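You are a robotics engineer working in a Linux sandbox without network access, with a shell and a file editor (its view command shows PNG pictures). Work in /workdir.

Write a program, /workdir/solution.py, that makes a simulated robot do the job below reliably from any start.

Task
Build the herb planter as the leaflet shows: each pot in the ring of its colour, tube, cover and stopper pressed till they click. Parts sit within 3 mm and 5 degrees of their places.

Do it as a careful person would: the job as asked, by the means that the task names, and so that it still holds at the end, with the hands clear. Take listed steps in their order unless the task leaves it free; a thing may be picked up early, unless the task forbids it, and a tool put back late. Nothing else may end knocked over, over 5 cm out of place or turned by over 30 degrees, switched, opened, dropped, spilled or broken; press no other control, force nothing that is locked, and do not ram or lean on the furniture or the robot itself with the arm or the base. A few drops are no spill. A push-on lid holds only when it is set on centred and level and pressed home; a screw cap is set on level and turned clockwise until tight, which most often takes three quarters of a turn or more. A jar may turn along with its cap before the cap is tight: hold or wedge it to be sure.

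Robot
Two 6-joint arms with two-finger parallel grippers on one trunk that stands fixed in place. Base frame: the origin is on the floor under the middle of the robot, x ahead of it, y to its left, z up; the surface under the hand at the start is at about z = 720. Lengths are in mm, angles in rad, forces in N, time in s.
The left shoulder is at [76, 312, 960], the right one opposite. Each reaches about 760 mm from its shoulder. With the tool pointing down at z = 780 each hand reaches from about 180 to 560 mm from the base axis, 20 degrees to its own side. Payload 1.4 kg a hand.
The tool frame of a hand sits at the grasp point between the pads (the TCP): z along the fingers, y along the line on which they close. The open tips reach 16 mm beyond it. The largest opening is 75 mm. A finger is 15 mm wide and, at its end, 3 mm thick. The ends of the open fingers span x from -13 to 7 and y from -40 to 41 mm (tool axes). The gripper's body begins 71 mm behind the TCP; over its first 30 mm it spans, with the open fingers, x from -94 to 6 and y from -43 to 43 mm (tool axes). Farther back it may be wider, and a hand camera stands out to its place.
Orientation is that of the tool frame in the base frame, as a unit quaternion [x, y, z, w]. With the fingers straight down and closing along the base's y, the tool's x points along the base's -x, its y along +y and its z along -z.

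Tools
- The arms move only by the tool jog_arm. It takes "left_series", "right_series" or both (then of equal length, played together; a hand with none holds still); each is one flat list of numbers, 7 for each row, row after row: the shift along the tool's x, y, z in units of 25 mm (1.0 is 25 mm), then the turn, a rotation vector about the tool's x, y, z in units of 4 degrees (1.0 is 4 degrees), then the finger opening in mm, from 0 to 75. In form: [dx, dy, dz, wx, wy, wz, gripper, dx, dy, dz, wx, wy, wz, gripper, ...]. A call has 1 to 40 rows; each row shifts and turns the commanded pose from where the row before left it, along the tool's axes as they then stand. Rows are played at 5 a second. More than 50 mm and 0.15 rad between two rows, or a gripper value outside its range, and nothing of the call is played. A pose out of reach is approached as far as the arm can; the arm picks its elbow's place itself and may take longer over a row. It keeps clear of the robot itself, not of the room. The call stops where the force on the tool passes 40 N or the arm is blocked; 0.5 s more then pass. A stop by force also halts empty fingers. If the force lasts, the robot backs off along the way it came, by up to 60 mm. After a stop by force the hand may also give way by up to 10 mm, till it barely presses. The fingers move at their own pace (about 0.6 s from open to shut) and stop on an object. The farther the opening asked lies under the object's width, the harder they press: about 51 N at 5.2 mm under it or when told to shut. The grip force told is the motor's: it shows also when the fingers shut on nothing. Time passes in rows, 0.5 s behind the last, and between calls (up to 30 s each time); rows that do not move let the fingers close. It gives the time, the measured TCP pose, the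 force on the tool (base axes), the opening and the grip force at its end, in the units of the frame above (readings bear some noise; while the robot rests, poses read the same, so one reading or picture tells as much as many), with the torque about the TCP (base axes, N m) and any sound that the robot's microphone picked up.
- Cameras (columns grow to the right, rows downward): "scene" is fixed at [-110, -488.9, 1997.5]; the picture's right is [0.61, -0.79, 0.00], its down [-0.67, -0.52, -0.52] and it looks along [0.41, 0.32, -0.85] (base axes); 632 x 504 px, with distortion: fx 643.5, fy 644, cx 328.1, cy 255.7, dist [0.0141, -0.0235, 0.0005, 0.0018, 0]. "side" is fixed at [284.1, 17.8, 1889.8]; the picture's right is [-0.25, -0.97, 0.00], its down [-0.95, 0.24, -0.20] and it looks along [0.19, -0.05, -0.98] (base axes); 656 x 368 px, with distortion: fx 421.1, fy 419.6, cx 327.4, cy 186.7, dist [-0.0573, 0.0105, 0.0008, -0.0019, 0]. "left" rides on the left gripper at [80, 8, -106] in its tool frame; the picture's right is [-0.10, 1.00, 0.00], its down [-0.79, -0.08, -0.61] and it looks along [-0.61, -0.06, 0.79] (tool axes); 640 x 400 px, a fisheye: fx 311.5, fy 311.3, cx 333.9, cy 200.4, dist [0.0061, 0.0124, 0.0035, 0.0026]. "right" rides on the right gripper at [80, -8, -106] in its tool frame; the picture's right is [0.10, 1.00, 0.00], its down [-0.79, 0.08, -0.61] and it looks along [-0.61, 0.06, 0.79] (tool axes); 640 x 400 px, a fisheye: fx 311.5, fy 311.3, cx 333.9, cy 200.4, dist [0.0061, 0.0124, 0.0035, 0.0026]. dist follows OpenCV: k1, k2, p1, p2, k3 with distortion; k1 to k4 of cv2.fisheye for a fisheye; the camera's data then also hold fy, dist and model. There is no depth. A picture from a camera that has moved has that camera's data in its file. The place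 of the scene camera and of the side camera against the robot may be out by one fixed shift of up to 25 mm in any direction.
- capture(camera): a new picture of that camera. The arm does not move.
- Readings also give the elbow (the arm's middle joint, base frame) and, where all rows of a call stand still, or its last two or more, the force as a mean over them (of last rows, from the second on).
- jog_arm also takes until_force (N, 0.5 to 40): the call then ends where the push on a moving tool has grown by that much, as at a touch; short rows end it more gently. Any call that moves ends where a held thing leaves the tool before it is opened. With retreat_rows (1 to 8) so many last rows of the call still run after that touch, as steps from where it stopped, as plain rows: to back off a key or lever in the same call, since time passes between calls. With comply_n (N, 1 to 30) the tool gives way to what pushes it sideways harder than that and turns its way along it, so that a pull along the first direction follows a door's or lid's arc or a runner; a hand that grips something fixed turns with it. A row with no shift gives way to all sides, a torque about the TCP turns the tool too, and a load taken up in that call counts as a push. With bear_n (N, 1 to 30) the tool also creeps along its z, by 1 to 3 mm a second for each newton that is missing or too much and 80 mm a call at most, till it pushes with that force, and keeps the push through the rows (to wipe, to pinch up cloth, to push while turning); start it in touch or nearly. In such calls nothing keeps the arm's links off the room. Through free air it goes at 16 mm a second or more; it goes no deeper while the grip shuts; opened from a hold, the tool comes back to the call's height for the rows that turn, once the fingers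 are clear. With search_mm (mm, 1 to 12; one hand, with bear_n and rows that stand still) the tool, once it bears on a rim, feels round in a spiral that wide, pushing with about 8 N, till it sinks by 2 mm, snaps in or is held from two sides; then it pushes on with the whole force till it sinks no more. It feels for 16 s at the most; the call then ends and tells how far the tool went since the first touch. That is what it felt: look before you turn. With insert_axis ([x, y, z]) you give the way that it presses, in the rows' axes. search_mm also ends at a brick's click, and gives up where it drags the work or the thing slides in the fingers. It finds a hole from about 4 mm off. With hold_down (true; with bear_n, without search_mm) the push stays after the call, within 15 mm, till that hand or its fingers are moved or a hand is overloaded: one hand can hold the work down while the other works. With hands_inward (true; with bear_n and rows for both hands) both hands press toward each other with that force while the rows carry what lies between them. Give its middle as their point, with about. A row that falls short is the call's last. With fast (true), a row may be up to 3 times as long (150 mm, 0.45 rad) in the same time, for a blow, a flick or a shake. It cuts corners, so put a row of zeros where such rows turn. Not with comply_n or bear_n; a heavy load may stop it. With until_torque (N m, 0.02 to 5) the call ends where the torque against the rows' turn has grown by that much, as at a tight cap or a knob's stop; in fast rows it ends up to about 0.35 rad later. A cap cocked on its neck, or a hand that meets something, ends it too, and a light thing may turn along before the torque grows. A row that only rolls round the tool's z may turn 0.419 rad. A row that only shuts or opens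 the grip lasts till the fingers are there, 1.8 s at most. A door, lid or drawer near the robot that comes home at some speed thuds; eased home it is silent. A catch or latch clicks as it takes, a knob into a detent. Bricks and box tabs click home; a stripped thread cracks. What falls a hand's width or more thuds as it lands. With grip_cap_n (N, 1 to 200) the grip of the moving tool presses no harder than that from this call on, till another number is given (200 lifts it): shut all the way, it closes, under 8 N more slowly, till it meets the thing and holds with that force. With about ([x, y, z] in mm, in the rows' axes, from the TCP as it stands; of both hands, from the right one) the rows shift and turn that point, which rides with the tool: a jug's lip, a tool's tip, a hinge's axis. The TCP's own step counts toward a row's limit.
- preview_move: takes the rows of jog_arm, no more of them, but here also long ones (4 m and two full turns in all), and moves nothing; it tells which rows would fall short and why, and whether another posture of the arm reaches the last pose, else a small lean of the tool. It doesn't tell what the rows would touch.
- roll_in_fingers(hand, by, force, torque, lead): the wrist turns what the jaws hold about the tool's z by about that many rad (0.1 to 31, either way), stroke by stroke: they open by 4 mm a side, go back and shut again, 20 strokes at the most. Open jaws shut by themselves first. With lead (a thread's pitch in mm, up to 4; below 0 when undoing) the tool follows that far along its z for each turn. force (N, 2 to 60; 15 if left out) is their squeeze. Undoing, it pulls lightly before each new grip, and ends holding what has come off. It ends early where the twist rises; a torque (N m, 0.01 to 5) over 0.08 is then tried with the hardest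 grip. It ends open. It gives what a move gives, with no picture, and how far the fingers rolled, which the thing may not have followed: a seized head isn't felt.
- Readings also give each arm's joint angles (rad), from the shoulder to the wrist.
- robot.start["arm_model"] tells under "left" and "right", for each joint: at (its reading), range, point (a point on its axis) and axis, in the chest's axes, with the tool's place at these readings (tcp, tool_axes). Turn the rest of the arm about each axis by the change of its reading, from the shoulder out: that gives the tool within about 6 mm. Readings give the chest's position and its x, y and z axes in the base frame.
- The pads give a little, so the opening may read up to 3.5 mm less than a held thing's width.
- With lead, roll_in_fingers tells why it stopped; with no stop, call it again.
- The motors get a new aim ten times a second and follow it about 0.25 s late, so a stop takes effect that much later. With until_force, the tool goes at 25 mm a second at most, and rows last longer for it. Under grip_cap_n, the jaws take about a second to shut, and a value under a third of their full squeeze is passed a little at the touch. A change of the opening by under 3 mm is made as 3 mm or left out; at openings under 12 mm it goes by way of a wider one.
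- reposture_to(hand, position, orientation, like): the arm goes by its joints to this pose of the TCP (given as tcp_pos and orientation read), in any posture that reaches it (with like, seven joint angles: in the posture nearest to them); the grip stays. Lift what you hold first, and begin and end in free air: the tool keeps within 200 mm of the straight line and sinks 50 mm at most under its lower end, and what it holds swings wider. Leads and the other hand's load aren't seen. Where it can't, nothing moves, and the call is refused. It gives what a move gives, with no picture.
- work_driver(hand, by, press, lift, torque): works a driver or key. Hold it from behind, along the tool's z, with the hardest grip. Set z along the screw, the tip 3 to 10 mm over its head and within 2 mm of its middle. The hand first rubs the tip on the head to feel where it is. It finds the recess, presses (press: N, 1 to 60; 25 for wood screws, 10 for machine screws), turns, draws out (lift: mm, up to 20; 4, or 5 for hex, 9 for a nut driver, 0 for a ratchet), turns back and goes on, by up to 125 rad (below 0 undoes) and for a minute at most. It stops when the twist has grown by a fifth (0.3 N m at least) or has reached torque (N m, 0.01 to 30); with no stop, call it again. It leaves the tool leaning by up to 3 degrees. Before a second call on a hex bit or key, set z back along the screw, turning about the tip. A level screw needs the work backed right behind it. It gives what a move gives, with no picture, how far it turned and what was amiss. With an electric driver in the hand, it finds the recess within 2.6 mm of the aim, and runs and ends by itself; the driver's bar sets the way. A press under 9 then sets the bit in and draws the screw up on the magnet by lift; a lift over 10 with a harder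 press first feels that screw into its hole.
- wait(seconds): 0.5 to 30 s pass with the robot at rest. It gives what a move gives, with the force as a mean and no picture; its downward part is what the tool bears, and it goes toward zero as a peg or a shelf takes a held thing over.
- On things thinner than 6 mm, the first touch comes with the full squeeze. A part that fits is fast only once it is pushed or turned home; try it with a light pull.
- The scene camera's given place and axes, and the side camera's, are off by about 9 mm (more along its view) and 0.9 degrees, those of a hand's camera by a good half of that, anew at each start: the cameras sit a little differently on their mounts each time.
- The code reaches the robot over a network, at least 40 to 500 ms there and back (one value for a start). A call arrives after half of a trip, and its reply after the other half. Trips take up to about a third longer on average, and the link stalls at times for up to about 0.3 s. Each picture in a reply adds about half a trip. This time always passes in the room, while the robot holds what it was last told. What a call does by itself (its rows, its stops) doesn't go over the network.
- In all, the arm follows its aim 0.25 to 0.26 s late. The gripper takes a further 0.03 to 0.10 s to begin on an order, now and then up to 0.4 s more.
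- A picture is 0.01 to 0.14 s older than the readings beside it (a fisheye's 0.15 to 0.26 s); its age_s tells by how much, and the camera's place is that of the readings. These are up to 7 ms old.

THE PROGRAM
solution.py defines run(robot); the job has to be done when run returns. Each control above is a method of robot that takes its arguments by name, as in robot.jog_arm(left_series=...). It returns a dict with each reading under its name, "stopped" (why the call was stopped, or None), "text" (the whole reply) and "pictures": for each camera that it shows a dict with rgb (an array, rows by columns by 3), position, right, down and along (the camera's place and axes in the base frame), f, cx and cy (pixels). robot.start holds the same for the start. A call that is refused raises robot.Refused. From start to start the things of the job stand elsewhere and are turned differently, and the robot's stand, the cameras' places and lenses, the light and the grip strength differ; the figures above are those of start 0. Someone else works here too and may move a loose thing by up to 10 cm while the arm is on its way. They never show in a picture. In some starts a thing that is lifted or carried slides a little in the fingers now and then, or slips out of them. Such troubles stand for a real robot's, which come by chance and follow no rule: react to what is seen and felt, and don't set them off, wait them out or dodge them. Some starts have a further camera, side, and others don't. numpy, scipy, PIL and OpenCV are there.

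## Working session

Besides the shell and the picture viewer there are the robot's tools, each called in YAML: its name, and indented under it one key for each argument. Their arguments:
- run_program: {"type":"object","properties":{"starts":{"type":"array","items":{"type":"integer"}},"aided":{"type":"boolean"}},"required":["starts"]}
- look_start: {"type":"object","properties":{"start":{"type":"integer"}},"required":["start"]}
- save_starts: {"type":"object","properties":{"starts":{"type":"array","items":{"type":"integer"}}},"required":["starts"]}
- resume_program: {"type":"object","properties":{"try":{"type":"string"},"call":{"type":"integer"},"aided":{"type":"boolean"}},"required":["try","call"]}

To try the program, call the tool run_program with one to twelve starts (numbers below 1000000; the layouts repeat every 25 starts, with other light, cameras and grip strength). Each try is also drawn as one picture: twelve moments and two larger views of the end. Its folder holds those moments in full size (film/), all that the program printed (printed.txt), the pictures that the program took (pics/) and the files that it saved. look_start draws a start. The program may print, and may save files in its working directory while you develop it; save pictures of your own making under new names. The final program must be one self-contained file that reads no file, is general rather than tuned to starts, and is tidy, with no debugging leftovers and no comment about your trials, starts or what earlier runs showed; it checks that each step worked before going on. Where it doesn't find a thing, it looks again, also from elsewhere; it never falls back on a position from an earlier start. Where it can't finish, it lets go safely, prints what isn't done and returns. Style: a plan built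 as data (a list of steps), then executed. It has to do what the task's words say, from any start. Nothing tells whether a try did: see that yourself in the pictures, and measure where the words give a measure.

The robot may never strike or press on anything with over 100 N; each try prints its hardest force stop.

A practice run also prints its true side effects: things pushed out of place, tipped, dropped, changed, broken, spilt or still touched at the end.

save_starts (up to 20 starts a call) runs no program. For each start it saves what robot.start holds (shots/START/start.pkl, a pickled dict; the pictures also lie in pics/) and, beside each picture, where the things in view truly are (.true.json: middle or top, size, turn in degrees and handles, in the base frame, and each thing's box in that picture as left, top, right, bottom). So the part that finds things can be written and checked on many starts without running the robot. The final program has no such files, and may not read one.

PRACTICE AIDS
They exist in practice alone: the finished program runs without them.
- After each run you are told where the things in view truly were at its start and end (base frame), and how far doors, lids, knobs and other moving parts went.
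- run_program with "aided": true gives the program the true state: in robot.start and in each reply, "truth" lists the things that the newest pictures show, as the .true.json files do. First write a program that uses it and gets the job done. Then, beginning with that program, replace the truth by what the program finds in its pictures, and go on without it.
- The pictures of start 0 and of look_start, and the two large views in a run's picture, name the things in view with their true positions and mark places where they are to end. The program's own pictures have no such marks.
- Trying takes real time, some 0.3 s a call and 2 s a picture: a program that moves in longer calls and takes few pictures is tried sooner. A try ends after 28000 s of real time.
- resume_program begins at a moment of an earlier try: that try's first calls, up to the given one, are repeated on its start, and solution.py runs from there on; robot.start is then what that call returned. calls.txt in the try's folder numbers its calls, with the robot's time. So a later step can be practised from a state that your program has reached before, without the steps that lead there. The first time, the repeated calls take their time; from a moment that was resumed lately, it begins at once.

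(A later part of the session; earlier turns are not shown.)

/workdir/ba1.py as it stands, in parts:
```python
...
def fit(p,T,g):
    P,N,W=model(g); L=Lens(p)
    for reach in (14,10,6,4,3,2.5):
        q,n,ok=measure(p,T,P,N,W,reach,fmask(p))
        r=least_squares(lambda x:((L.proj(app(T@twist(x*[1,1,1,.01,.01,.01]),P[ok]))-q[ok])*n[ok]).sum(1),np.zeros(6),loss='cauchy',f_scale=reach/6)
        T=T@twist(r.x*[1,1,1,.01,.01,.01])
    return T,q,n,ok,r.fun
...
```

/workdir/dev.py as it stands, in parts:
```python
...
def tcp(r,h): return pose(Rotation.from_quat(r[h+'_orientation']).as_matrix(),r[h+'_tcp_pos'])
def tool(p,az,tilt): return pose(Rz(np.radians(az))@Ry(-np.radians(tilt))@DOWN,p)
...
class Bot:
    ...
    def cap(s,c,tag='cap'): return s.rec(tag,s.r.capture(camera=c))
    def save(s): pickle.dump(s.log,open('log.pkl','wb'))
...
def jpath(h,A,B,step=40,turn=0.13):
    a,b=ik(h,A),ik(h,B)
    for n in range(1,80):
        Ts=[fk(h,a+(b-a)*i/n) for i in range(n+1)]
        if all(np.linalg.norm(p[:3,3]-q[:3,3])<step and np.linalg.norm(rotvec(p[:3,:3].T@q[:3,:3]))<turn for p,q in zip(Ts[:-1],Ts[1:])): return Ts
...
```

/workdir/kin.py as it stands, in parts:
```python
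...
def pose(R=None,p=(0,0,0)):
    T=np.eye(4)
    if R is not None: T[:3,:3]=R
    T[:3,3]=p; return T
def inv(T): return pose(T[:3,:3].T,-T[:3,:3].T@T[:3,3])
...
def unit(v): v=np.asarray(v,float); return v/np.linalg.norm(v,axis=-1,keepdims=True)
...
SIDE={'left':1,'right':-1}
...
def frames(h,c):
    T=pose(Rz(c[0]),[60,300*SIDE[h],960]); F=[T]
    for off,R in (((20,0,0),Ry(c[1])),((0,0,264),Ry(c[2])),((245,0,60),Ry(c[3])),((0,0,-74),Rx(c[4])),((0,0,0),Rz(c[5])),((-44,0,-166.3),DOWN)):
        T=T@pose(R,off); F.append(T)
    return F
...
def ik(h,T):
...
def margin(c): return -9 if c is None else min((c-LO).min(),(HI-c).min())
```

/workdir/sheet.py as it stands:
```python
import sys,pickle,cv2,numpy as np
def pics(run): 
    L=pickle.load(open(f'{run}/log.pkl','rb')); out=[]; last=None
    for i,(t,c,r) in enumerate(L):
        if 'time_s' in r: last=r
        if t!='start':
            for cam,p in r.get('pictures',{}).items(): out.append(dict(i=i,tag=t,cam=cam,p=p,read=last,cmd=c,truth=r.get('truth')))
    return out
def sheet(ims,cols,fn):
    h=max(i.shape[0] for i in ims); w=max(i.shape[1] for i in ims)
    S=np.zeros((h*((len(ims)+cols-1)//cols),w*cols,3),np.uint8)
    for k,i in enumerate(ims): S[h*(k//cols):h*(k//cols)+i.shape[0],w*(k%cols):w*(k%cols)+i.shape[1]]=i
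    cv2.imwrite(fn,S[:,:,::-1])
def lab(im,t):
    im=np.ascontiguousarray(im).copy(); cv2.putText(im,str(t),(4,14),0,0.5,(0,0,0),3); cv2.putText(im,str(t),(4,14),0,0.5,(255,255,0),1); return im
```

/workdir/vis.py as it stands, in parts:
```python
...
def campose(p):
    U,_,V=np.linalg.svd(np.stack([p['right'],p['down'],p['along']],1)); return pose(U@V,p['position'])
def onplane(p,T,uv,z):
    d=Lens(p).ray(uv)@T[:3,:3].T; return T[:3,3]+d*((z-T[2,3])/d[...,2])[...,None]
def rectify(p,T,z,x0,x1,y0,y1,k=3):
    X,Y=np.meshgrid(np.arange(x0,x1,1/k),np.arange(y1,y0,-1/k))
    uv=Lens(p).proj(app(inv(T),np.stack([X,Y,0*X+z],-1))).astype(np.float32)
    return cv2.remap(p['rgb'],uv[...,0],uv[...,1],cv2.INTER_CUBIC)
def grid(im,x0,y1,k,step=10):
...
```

```bash
cd /workdir; cat runs/008_start1/out.txt
```

```text
dither(2, 0.5, 12, 1) 7.3 [ 0.28  1.25 -0.25  0.47  0.19  0.43] [ -2.7   2.2 -10.4] None
dither(2, 0.5, 12, 1) 11.8 [-0.18 -0.76  0.55 -0.56 -0.38 -0.32] [ 0.9 -2.8  4. ] None
dither(2, 0.5, 12, 1) 16.3 [ 0.22  1.36 -0.37  0.47  0.19  0.43] [ -2.1   1.4 -10.2] None
dither(2, 0.5, 12, 2) 23.2 [-0.01  0.22 -0.08  0.12 -0.21  0.08] [-0.2 -0.4 -1.9] None
dither(2, 0.5, 12, 2) 30.1 [ 0.11  0.22  0.03  0.24 -0.21  0.02] [-1.2 -0.1 -2.8] None
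dither(2, 0.5, 12, 2) 37.1 [ 0.11  0.22 -0.08  0.24 -0.1   0.02] [-0.4  0.2 -2.2] None
dither(1.7, 0.7, 16, 2) 45.6 [ 0.11  0.04 -0.08  0.35 -0.1   0.02] [-0.9 -0.2 -0.8] None
dither(1.7, 0.7, 16, 2) 54.2 [ 0.11  0.45  0.03  0.12 -0.21 -0.09] [-1.4  0.3 -4.3] None
dither(1.7, 0.7, 16, 2) 62.7 [ 0.11  0.22 -0.14  0.24 -0.1   0.02] [-0.6  0.  -2.2] None
dither(2.2, 1, 24, 1) 69.6 [ 0.28  1.13 -0.37  0.53  0.13  0.31] [-2.3  1.7 -9. ] None
dither(2.2, 1, 24, 1) 76.5 [ 0.11 -0.36  0.32 -0.16 -0.5  -0.32] [-0.4 -0.8  1.7] None
dither(2.2, 1, 24, 1) 83.5 [ 0.28  1.13 -0.65  0.53  0.13  0.2 ] [-0.9  2.5 -7.5] None
dither(2, 0, 16, 2) 92.0 [ 0.22  0.33  0.15  0.12 -0.21  0.02] [-1.7  0.4 -4.3] None
dither(2, 0, 16, 2) 100.5 [ 0.22  0.16  0.26  0.07 -0.27 -0.09] [-2.   0.4 -3.4] None
dither(2, 0, 16, 2) 109.2 [ 0.11  0.33 -0.48  0.24 -0.1  -0.09] [ 0.6  1.4 -0.5] None
rep 111.7 [-0.12 -0.36  1.24  5.45  0.7   1.63] [-22.7 -11.  -16.9] None
0 112.9 [ 0.11 -0.36  1.24  0.64  0.53  0.6 ] [-8.2 -1.7 -6.4] None
2 114.4 [-0.12 -1.27 -0.65 -0.96 -0.78 -0.77] [ 8.81  1.29 17.33] None
-2 116.0 [0.1  1.41 0.94 0.86 0.7  0.82] [ -7.62  -0.71 -21.89] None
1.0]
right_tcp_pos: [423.0, -16.5, 740.7]
right_orientation: [-0.259, 0.949, 0.051, 0.173]
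right_force: [-1.1, 0.2, 3.2]
right_torque: [-0.01, -0.05, -0.03]
right_gripper_width: 0.0
right_grip_force: 41.0
right_joint angles: [0.665, 0.843, 0.0, 1.628, 0.309, 1.611, 0.126]
right_elbow: [231.0, -166.0, 1136.0]
right joints allow a turn about the tool's z of: [1.92, -2.269]

[-0.42, -0.68, 1.66] [423.0, -16.5, 740.8]
[-0.18, -0.37, -1.42] [-4.1 -3.1 37.7] [0.13 0.45 0.67]
[0.11, -0.21, 1.42] [-0.05, 0.05, 0.03] [425.9, -13.6, 749.6] [ 0.09 -0.95 -0.6   0.86 -0.02 -0.04] None
[-2.39, -2.14, 9.38] [-0.05, 0.02, 0.0] [426.6, -13.0, 739.9] [ 0.09 -2.31 -0.79  2.24 -0.02 -0.04] None
[-5.52, -4.46, 16.64] [-0.12, 0.1, -0.01] [426.9, -13.0, 738.8] [ 0.09 -5.1  -0.52  4.88 -0.02 -0.09] None
[-9.9, -7.84, 28.61] [-0.14, 0.13, 0.04] [426.7, -13.1, 737.3] [ 0.09 -7.7  -0.82  8.29 -0.02 -0.09] None
[-12.58, -9.53, 36.22] [-0.02, 0.0, 0.01] [427.3, -12.5, 739.9] [  0.09 -10.68  -1.45  12.69  -0.14  -0.04] stopped in row 4 (right hand): the force on the tool passed its limit at 40 N (the readings are from after the stop); the commanded pose is now the measured one
[-3.35, -3.0, 10.49] [-0.09, 0.04, 0.01] [427.1, -12.5, 739.4] [  0.14 -13.95  -0.23  14.75  -0.2   -0.04] None
[-8.11, -6.58, 21.67] [-0.07, 0.1, 0.0] [426.8, -12.3, 738.0] [  0.14 -17.17   0.95  16.97  -0.2   -0.09] None
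```

```bash
cd /workdir; cat > prof.py <<'E'
from ba1 import *
g=np.array([-48,19,86,-16,31,23.5,-100,22,13.3,-100,-28,10.3])
Ps=pics('runs/006_start1'); D=pose(Rz(np.radians(-88)),[371,-239,742]); D1=D@pose(Rz(np.radians(2.6)),[0,0,0])
def truecam(i):
    p=Ps[i]['p']; T,*_=fit(p,inv(campose(p))@D1,g); return D@inv(T)
def side(p,C,o,a,hw=30,hl=55,k=7):
    a=unit(a); v=C[:3,3]-o; n=unit(v-a*(v@a)); x=np.cross(a,n)
    F=pose(np.stack([x,a,n],1),o)
    return grid(rectify(p,inv(F)@C,0,-hw,hw,-hl,hl,k),-hw,hl,k,5)
if __name__=='__main__':
    ims=[]
    a=np.array([np.cos(np.radians(70)),np.sin(np.radians(70)),0.03])
    for i in (1,12): ims.append(side(Ps[i]['p'],truecam(i),np.array([467,-208,745]),a,25,55))
    a=np.array([np.cos(np.radians(80)),np.sin(np.radians(80)),0])
    for i in (15,16): ims.append(side(Ps[i]['p'],truecam(i),np.array([493,-340,747]),a,25,55))
    for i in (5,): ims.append(side(Ps[i]['p'],truecam(i),np.array([532,-242,779]),[0,0,1],25,55))
    sheet(ims,5,'v/a.jpg')
E
python3 prof.py
```

```text
(no output)
```

View /workdir/v/a.jpg

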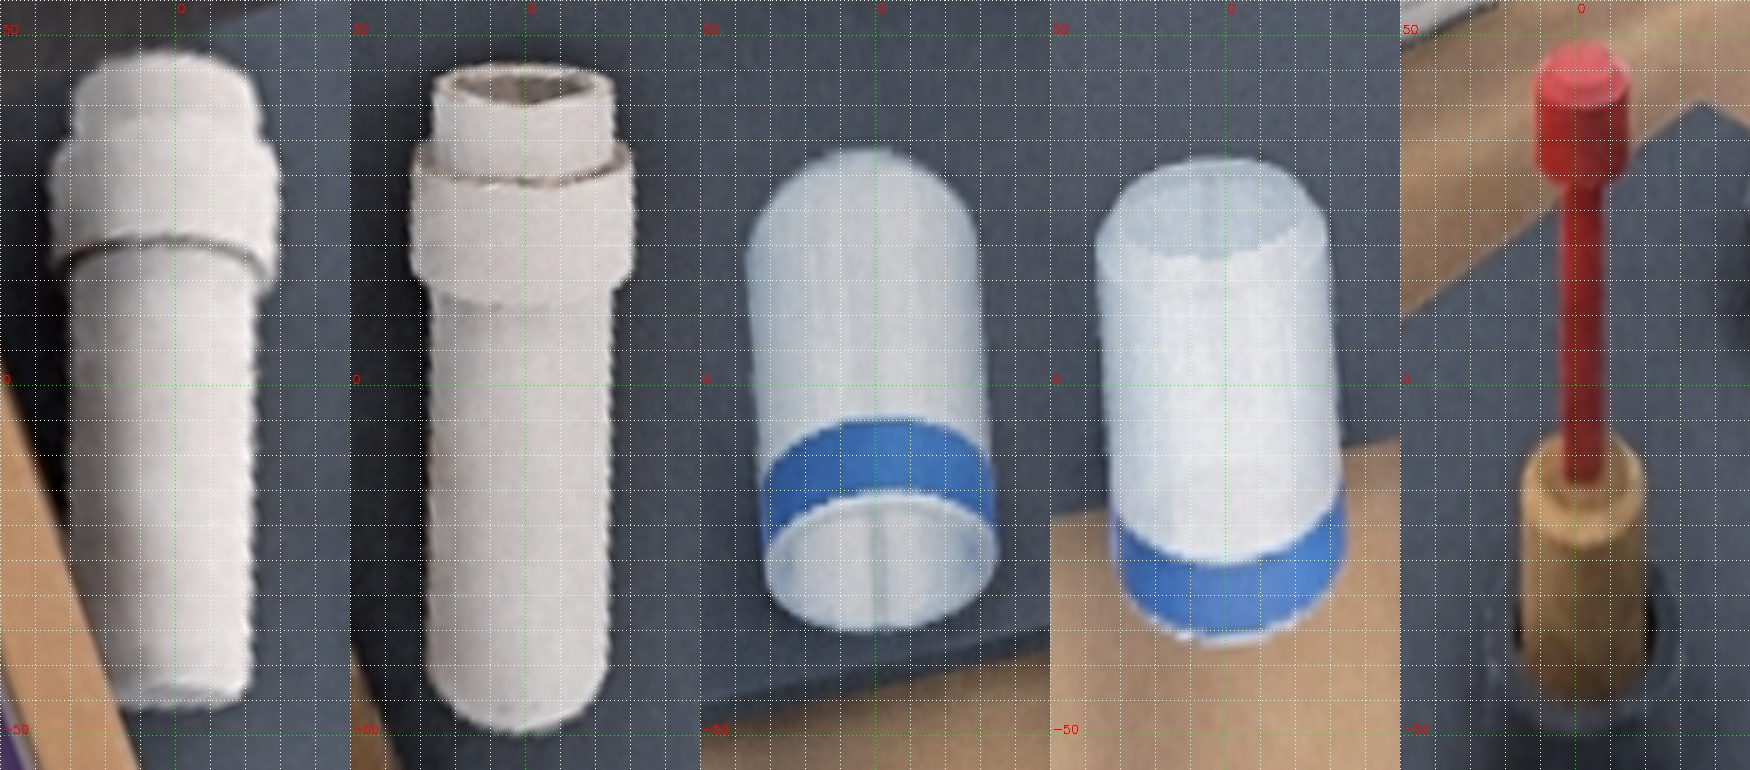

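```bash
cd /workdir; cat > solution.py <<'E'
import sys; sys.path.insert(0,'/workdir')
from dev import *
def run(robot):
    b=Bot(robot); rng=np.random.default_rng(1)
    tr={t['name']:t for t in robot.start['truth']}
    def go(h,T,tag='go',still=0): return b.go(h,T,tag,still=still,quiet=True)
    try:
        dk=np.array(tr['planter deck']['centre']); y0=tr['teal planter']['centre'][1]
        go('left',tool([330,380,950],0,10))
        for h,s in (('right',-1),('left',1)):
            go(h,tool([400,y0+s*20,900],-s*70,0)); go(h,tool([380,y0-s*20,790],-s*20,0),still=2)
            for g in (75,50,25,0):
                b.g[h]=g; go(h,b.cmd[h],still=5); b.cap(h,'finger')
            b.g[h]=75; go(h,tool([380,y0+s*20,900],-s*20,0)); go(h,tool([330,s*380,950],0,10))
        go('left',tool([370,90,990],-90,30),still=2)
        for az in (0,90,-70):
            go('right',tool([340 if az==0 else 380,-70,830],az,0),still=3); b.cap('left','hand')
        go('left',tool([330,380,950],0,10)); go('right',tool([330,-300,950],0,10))
        h='right'; n=0
        while n<26:
            az=rng.uniform(-180,180); tilt=rng.uniform(-40,60); R=tool([0,0,0],az,tilt)[:3,:3]
            d=unit(R@np.array([-rng.uniform(.1,.6),rng.uniform(-.5,.5),.85]))
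            if d[2]>-.45: continue
            C=dk-d*rng.uniform(200,380); T=pose(R,C-R@[80,-8,-106]); c=ik(h,T)
            if margin(c)<.1 or T[2,3]<870 or C[2]<880 or T[0,3]<270 or C[0]<230 or frames(h,c)[3][0,3]<260 or T[0,3]>620: continue
            Ts=jpath(h,b.cmd[h],T)
            if Ts is None or min(min(t[2,3],(t@[80,0,-106,1])[2]) for t in Ts)<865 or min(min(t[0,3],(t@[80,0,-106,1])[0]) for t in Ts)<215: continue
            go(h,T,still=3); b.cap(h,'cal'); n+=1
    finally: b.save()
E
```

```text
(no output)
```

run_program:
  starts: [26,22,12]
  aided: true

```text
start 26: the program crashed; ended at 2 s after 1 calls; force stops 0; side effects: none; picture: runs/009_start26/film.png
truly, at the start (base frame, mm): teal planter middle [565.0, 50.0, 755.0], turned -90.0 degrees; planter deck middle [371.0, -239.0, 751.0], turned -88.0 degrees; basil pot middle [564.0, 235.0, 778.0], turned 58.0 degrees; purple basil pot middle [444.0, 236.0, 777.0], turned -131.0 degrees; oregano pot middle [319.0, 229.0, 776.0], turned 70.0 degrees; level float middle [532.0, -242.0, 779.0], turned -88.0 degrees; gauge tube middle [467.0, -208.0, 745.0], turned 160.0 degrees; gauge cover middle [493.0, -340.0, 747.0], turned -100.0 degrees; filler stopper middle [566.0, 305.0, 741.0], turned -83.0 degrees; herb pot board middle [457.0, 341.0, 725.0], turned -92.0 degrees; planter parts board middle [451.0, -236.0, 734.0], turned -88.0 degrees; red towel middle [499.0, 602.0, 742.0], its own corners [[456.0, 497.0, 746.0], [588.0, 537.0, 723.0], [509.0, 564.0, 780.0], [400.0, 709.0, 723.0]], 19% lying open
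truly, at the end (base frame, mm): teal planter middle [565.0, 50.0, 755.0], turned -90.0 degrees; planter deck middle [371.0, -239.0, 751.0], turned -88.0 degrees; basil pot middle [564.0, 235.0, 778.0], turned 58.0 degrees; purple basil pot middle [444.0, 236.0, 777.0], turned -131.0 degrees; oregano pot middle [319.0, 229.0, 776.0], turned 70.0 degrees; level float middle [532.0, -242.0, 779.0], turned -88.0 degrees; gauge tube middle [467.0, -208.0, 745.0], turned 160.0 degrees; gauge cover middle [493.0, -340.0, 747.0], turned -100.0 degrees; filler stopper middle [566.0, 305.0, 741.0], turned -83.0 degrees; herb pot board middle [457.0, 341.0, 725.0], turned -92.0 degrees; red towel middle [499.0, 602.0, 742.0], its own corners [[456.0, 497.0, 746.0], [588.0, 537.0, 723.0], [509.0, 564.0, 780.0], [400.0, 709.0, 723.0]], 19% lying open; planter parts board middle [451.0, -236.0, 734.0], turned -88.0 degrees
Traceback (most recent call last):
  File "solution.py", line 11, in run
    go(h,tool([400,y0+s*20,900],-s*70,0)); go(h,tool([380,y0-s*20,790],-s*20,0),still=2)
    ~~^^^^^^^^^^^^^^^^^^^^^^^^^^^^^^^^^^^
  File "solution.py", line 6, in go
    def go(h,T,tag='go',still=0): return b.go(h,T,tag,still=still,quiet=True)
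                                         ~~~~^^^^^^^^^^^^^^^^^^^^^^^^^^^^^^^^
  File "/workdir/dev.py", line 38, in _go
    rows=(rows_between(s.cmd[h],T,s.g[h],step) if lin else rows_of(jpath(h,s.cmd[h],T,step),s.g[h]))+[0,0,0,0,0,0,s.g[h]]*still
                                                                   ~~~~~^^^^^^^^^^^^^^^^^^^
  File "/workdir/dev.py", line 35, in jpath
    Ts=[fk(h,a+(b-a)*i/n) for i in range(n+1)]
                ~^~
TypeError: unsupported operand type(s) for -: 'NoneType' and 'float'

start 22: the program ran to its end; ended at 222 s after 86 calls; force stops 0; side effects: none; picture: runs/009_start22/film.png
truly, at the start (base frame, mm): teal planter middle [562.0, -2.0, 755.0], turned -89.0 degrees; planter deck middle [380.0, -307.0, 751.0], turned -89.0 degrees; basil pot middle [507.0, 253.0, 778.0], turned -180.0 degrees; purple basil pot middle [430.0, 175.0, 777.0], turned -171.0 degrees; oregano pot middle [384.0, 280.0, 776.0], turned 88.0 degrees; level float middle [540.0, -315.0, 779.0], turned -89.0 degrees; gauge tube middle [570.0, -178.0, 745.0], turned 112.0 degrees; gauge cover middle [476.0, -184.0, 747.0], turned -4.0 degrees; filler stopper middle [571.0, 300.0, 741.0], turned -180.0 degrees; planter parts board middle [460.0, -306.0, 734.0], turned -89.0 degrees; herb pot board middle [455.0, 290.0, 725.0], turned -90.0 degrees; red towel middle [499.0, 552.0, 742.0], its own corners [[456.0, 447.0, 746.0], [587.0, 487.0, 723.0], [509.0, 514.0, 780.0], [400.0, 660.0, 723.0]], 19% lying open
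truly, at the end (base frame, mm): teal planter middle [562.0, -2.0, 755.0], turned -89.0 degrees; planter deck middle [380.0, -307.0, 751.0], turned -89.0 degrees; basil pot middle [507.0, 253.0, 778.0], turned -180.0 degrees; purple basil pot middle [430.0, 175.0, 777.0], turned -171.0 degrees; oregano pot middle [384.0, 280.0, 776.0], turned 88.0 degrees; level float middle [540.0, -315.0, 779.0], turned -89.0 degrees; gauge tube middle [570.0, -178.0, 745.0], turned 112.0 degrees; gauge cover middle [476.0, -184.0, 747.0], turned -4.0 degrees; filler stopper middle [571.0, 300.0, 741.0], turned -180.0 degrees; planter parts board middle [460.0, -306.0, 734.0], turned -89.0 degrees; herb pot board middle [455.0, 290.0, 725.0], turned -90.0 degrees; red towel middle [499.0, 552.0, 742.0], its own corners [[456.0, 447.0, 746.0], [587.0, 487.0, 723.0], [509.0, 514.0, 780.0], [400.0, 660.0, 723.0]], 19% lying open

start 12: the program ran to its end; ended at 211 s after 86 calls; force stops 0; side effects: none; picture: runs/009_start12/film.png
truly, at the start (base frame, mm): teal planter middle [546.0, -13.0, 755.0], turned -93.0 degrees; planter deck middle [363.0, -328.0, 751.0], turned -102.0 degrees; basil pot middle [528.0, 385.0, 778.0], turned -91.0 degrees; purple basil pot middle [348.0, 269.0, 777.0], turned 134.0 degrees; oregano pot middle [405.0, 161.0, 776.0], turned 46.0 degrees; level float middle [530.0, -315.0, 779.0], turned -93.0 degrees; gauge tube middle [490.0, -373.0, 745.0], turned -60.0 degrees; gauge cover middle [538.0, -207.0, 747.0], turned -10.0 degrees; filler stopper middle [366.0, 400.0, 741.0], turned -101.0 degrees; planter parts board middle [451.0, -300.0, 734.0], turned -93.0 degrees; herb pot board middle [436.0, 291.0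, 725.0], turned -91.0 degrees
truly, at the end (base frame, mm): teal planter middle [546.0, -13.0, 755.0], turned -93.0 degrees; planter deck middle [363.0, -328.0, 751.0], turned -102.0 degrees; basil pot middle [528.0, 385.0, 778.0], turned -91.0 degrees; purple basil pot middle [348.0, 269.0, 777.0], turned 134.0 degrees; oregano pot middle [405.0, 161.0, 776.0], turned 46.0 degrees; level float middle [530.0, -315.0, 779.0], turned -93.0 degrees; gauge tube middle [490.0, -373.0, 745.0], turned -60.0 degrees; gauge cover middle [538.0, -207.0, 747.0], turned -10.0 degrees; filler stopper middle [366.0, 400.0, 741.0], turned -101.0 degrees; herb pot board middle [436.0, 291.0, 725.0], turned -91.0 degrees; planter parts board middle [451.0, -300.0, 734.0], turned -93.0 degrees; red towel middle [499.0, 552.0, 742.0], its own corners [[456.0, 447.0, 746.0], [588.0, 487.0, 723.0], [509.0, 514.0, 780.0], [400.0, 659.0, 723.0]], 19% lying open
```

```bash
cd /workdir; ls -la --time-style=full-iso runs/009_start*/{solution.py,log.pkl} | cut -c30-; python3 -c "
from sheet import *
P=pics('runs/009_start22')
z=lambda im:cv2.resize(im[130:400,100:560],None,fx=2,fy=2,interpolation=cv2.INTER_CUBIC)
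gam=lambda im:(255*(im/255)**.6).astype(np.uint8)
ims=[gam(z(P[k]['p']['rgb'])) for k in (0,2,3,4)]
sheet(ims,2,'v/a.jpg')
sheet([gam(P[k]['p']['rgb']) for k in (8,9,10)],3,'v/b.jpg')
"
```

```text
4898 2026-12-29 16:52:44.100808141 +0000 runs/009_start12/log.pkl
1713 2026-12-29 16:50:35.808598796 +0000 runs/009_start12/solution.py
4424 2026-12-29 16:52:45.028808175 +0000 runs/009_start22/log.pkl
1713 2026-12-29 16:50:35.245552719 +0000 runs/009_start22/solution.py
7294 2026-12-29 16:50:37.572803517 +0000 runs/009_start26/log.pkl
1713 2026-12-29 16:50:35.910094300 +0000 runs/009_start26/solution.py
```

View /workdir/v/a.jpg

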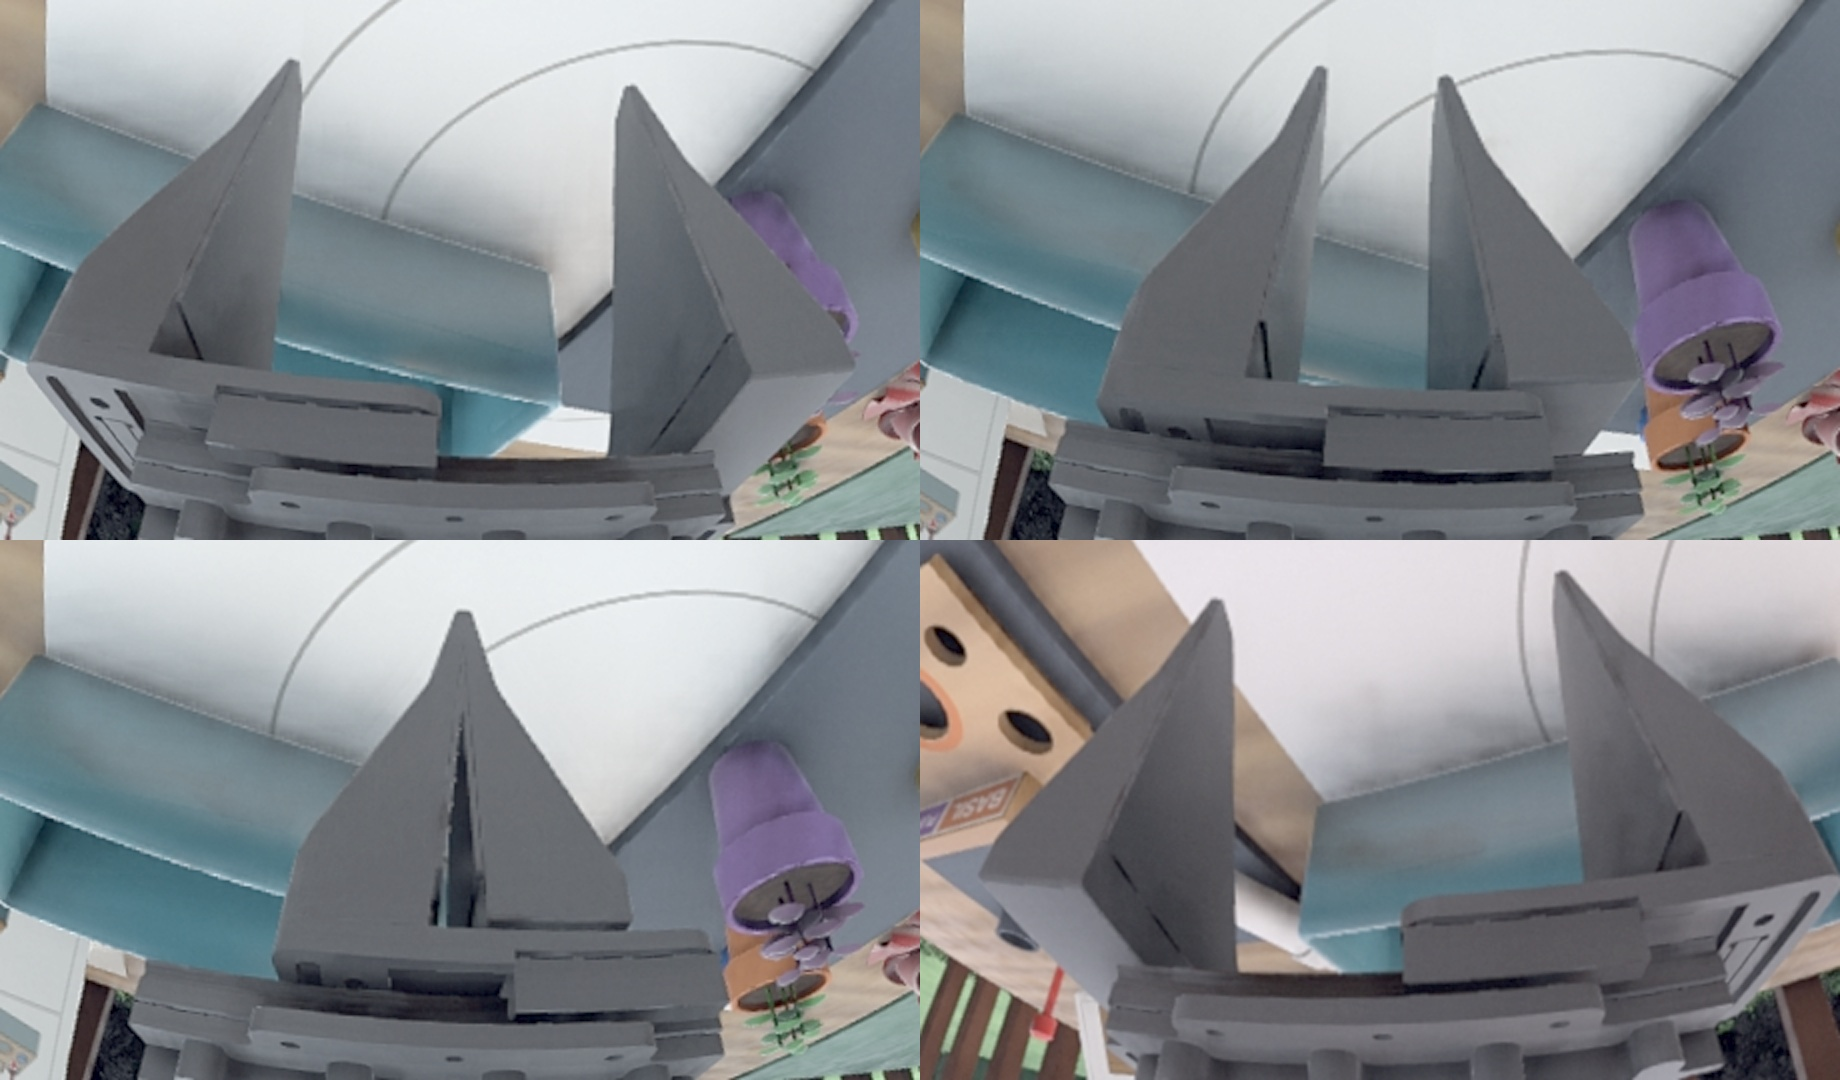

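View /workdir/v/b.jpg

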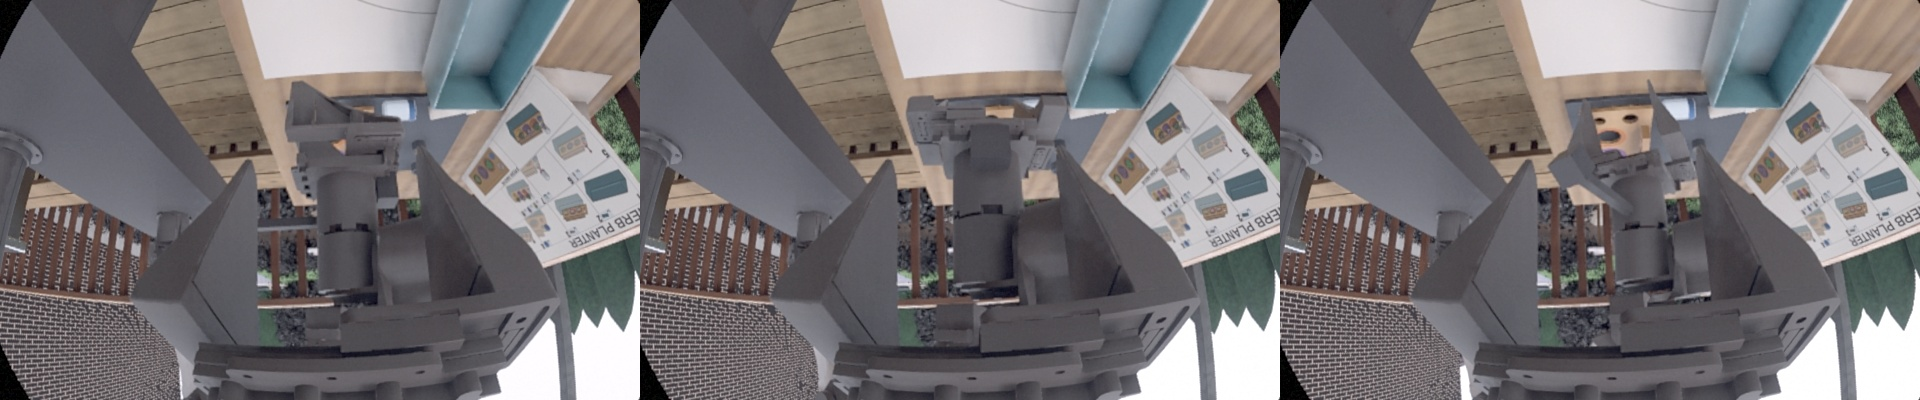

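```bash
cd /workdir; cat > gv.py <<'E'
from sheet import *
from vis import *
from dev import tcp
gam=lambda im:(255*(im/255)**.55).astype(np.uint8)
ims=[]
P=pics('runs/009_start12')
x=P[8]; T=tcp(x['read'],'right'); F=T@pose(np.array([[1,0,0],[0,0,1],[0,-1,0]]).T@np.eye(3),[0,0,0])
# plane axes: tool x, tool z
F=T@pose(np.stack([[1,0,0],[0,0,1],[0,-1,0]],1))
for z in (-45,0): ims.append(grid(gam(rectify(x['p'],inv(F)@campose(x['p']),z,-130,110,-200,40,3)),-130,40,3))
d=pickle.load(open('shots/7/start.pkl','rb')); ims.append(gam(cv2.resize(d['pictures']['scene']['rgb'][0:240,330:570],None,fx=3,fy=3,interpolation=cv2.INTER_CUBIC)))
d=pickle.load(open('shots/4/start.pkl','rb')); ims.append(gam(cv2.resize(d['pictures']['scene']['rgb'][0:240,120:360],None,fx=3,fy=3,interpolation=cv2.INTER_CUBIC)))
sheet(ims,2,'v/a.jpg')
E
python3 gv.py
```

```text
(no output)
```

View /workdir/v/a.jpg

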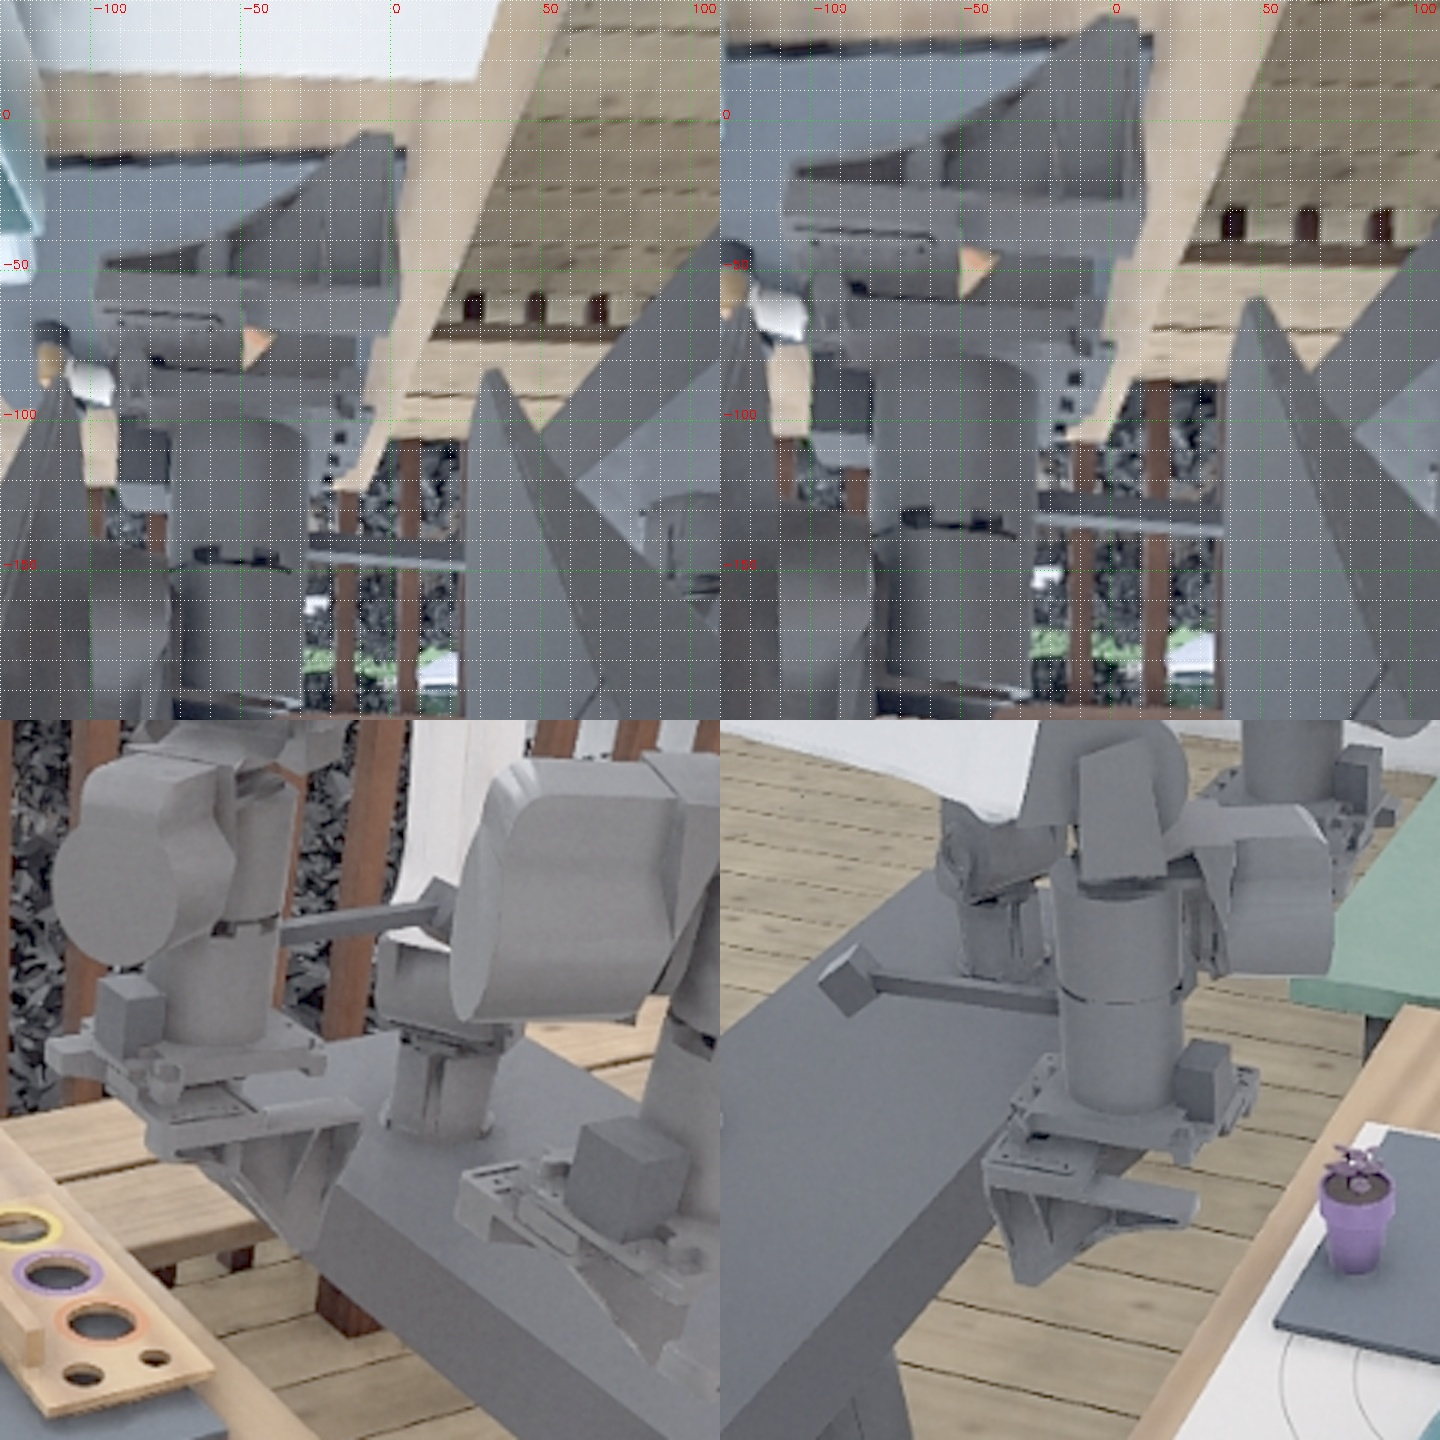

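```bash
cd /workdir; cat > col.py <<'E'
from sheet import *
from vis import *
from dev import tcp
ims=[]
for s in (0,1,3,5,7,8,9,12,14,16,18,21):
    d=pickle.load(open(f'shots/{s}/start.pkl','rb')); im=np.full((400,480,3),255,np.uint8)
    for h in SIDE:
        p=d['pictures'][h]; rgb=cv2.GaussianBlur(p['rgb'].astype(np.float32),(0,0),.8)
        g=np.median(rgb[372:398,230:430].reshape(-1,3),0); print(s,h,g,np.percentile(rgb[:300].reshape(-1,3),98,axis=0),end=' | ')
        rgb=rgb*g.mean()/g
        v,u=np.mgrid[:400,:640]; W=onplane(p,campose(p),np.stack([u,v],-1),740)
        flat=np.abs(cv2.Laplacian(rgb,-1,ksize=3)).sum(2)+np.abs(cv2.Sobel(rgb,-1,1,0)).sum(2)+np.abs(cv2.Sobel(rgb,-1,0,1)).sum(2)<150
        m=(W[...,0]>270)&(W[...,0]<660)&(abs(W[...,1])<430)&flat&(v<330)
        c=rgb[m]; L=np.log(c+8); a=L[:,0]-L[:,1]; b=L[:,2]-L[:,1]
        im[np.clip(200-b*130,0,399).astype(int),np.clip(220+a*130,0,479).astype(int)]=np.clip(c,0,235)
    print()
    for k in np.arange(-1.5,2,.5): im[::5,int(220+k*130)]=0; im[min(399,max(0,int(200-k*130))),::5]=0
    ims.append(lab(im,s))
sheet(ims,4,'v/a.png')
E
python3 col.py
```

```text
0 left [44.34 39.43 40.59] [195.29 180.84 182.45] | 0 right [48.67 52.14 59.03] [218.34 220.04 224.29] | 
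1 left [46.19 47.04 54.04] [234.18 226.8  232.17] | 1 right [46.88 47.49 52.07] [199.51 193.62 193.  ] | 
3 left [55.   56.38 60.9 ] [249.83 242.9  243.02] | 3 right [45.17 50.98 56.89] [186.18 202.34 212.76] | 
5 left [63.57 65.89 70.64] [249.27 252.67 254.34] | 5 right [78.25 84.   89.62] [225.89 230.03 228.11] | 
7 left [63.24 65.97 71.19] [229.18 230.39 232.44] | 7 right [60.37 59.55 62.82] [220.63 211.29 208.02] | 
8 left [60.14 66.44 75.05] [211.35 221.4  228.99] | 8 right [43.11 47.05 53.07] [217.17 222.62 226.17] | 
9 left [40.49 39.56 44.24] [158.2  153.91 165.61] | 9 right [65.   66.65 73.42] [250.64 251.37 254.61] | 
12 left [69.47 75.94 86.09] [236.32 242.86 251.74] | 12 right [56.88 57.96 61.09] [253.77 252.57 249.8 ] | 
14 left [52.73 55.41 59.92] [213.72 214.48 215.92] | 14 right [36.07 37.34 41.62] [200.31 196.39 198.23] | 
16 left [53.76 54.71 58.03] [243.04 241.28 239.94] | 16 right [51.23 50.72 52.94] [218.05 212.47 209.67] | 
18 left [43.56 46.98 54.79] [202.64 210.11 221.77] | 18 right [44.96 45.13 50.86] [170.9  167.14 173.19] | 
21 left [63.34 64.01 66.67] [202.79 205.7  211.58] | 21 right [47.91 50.11 53.15] [192.05 192.43 191.71] | 
```

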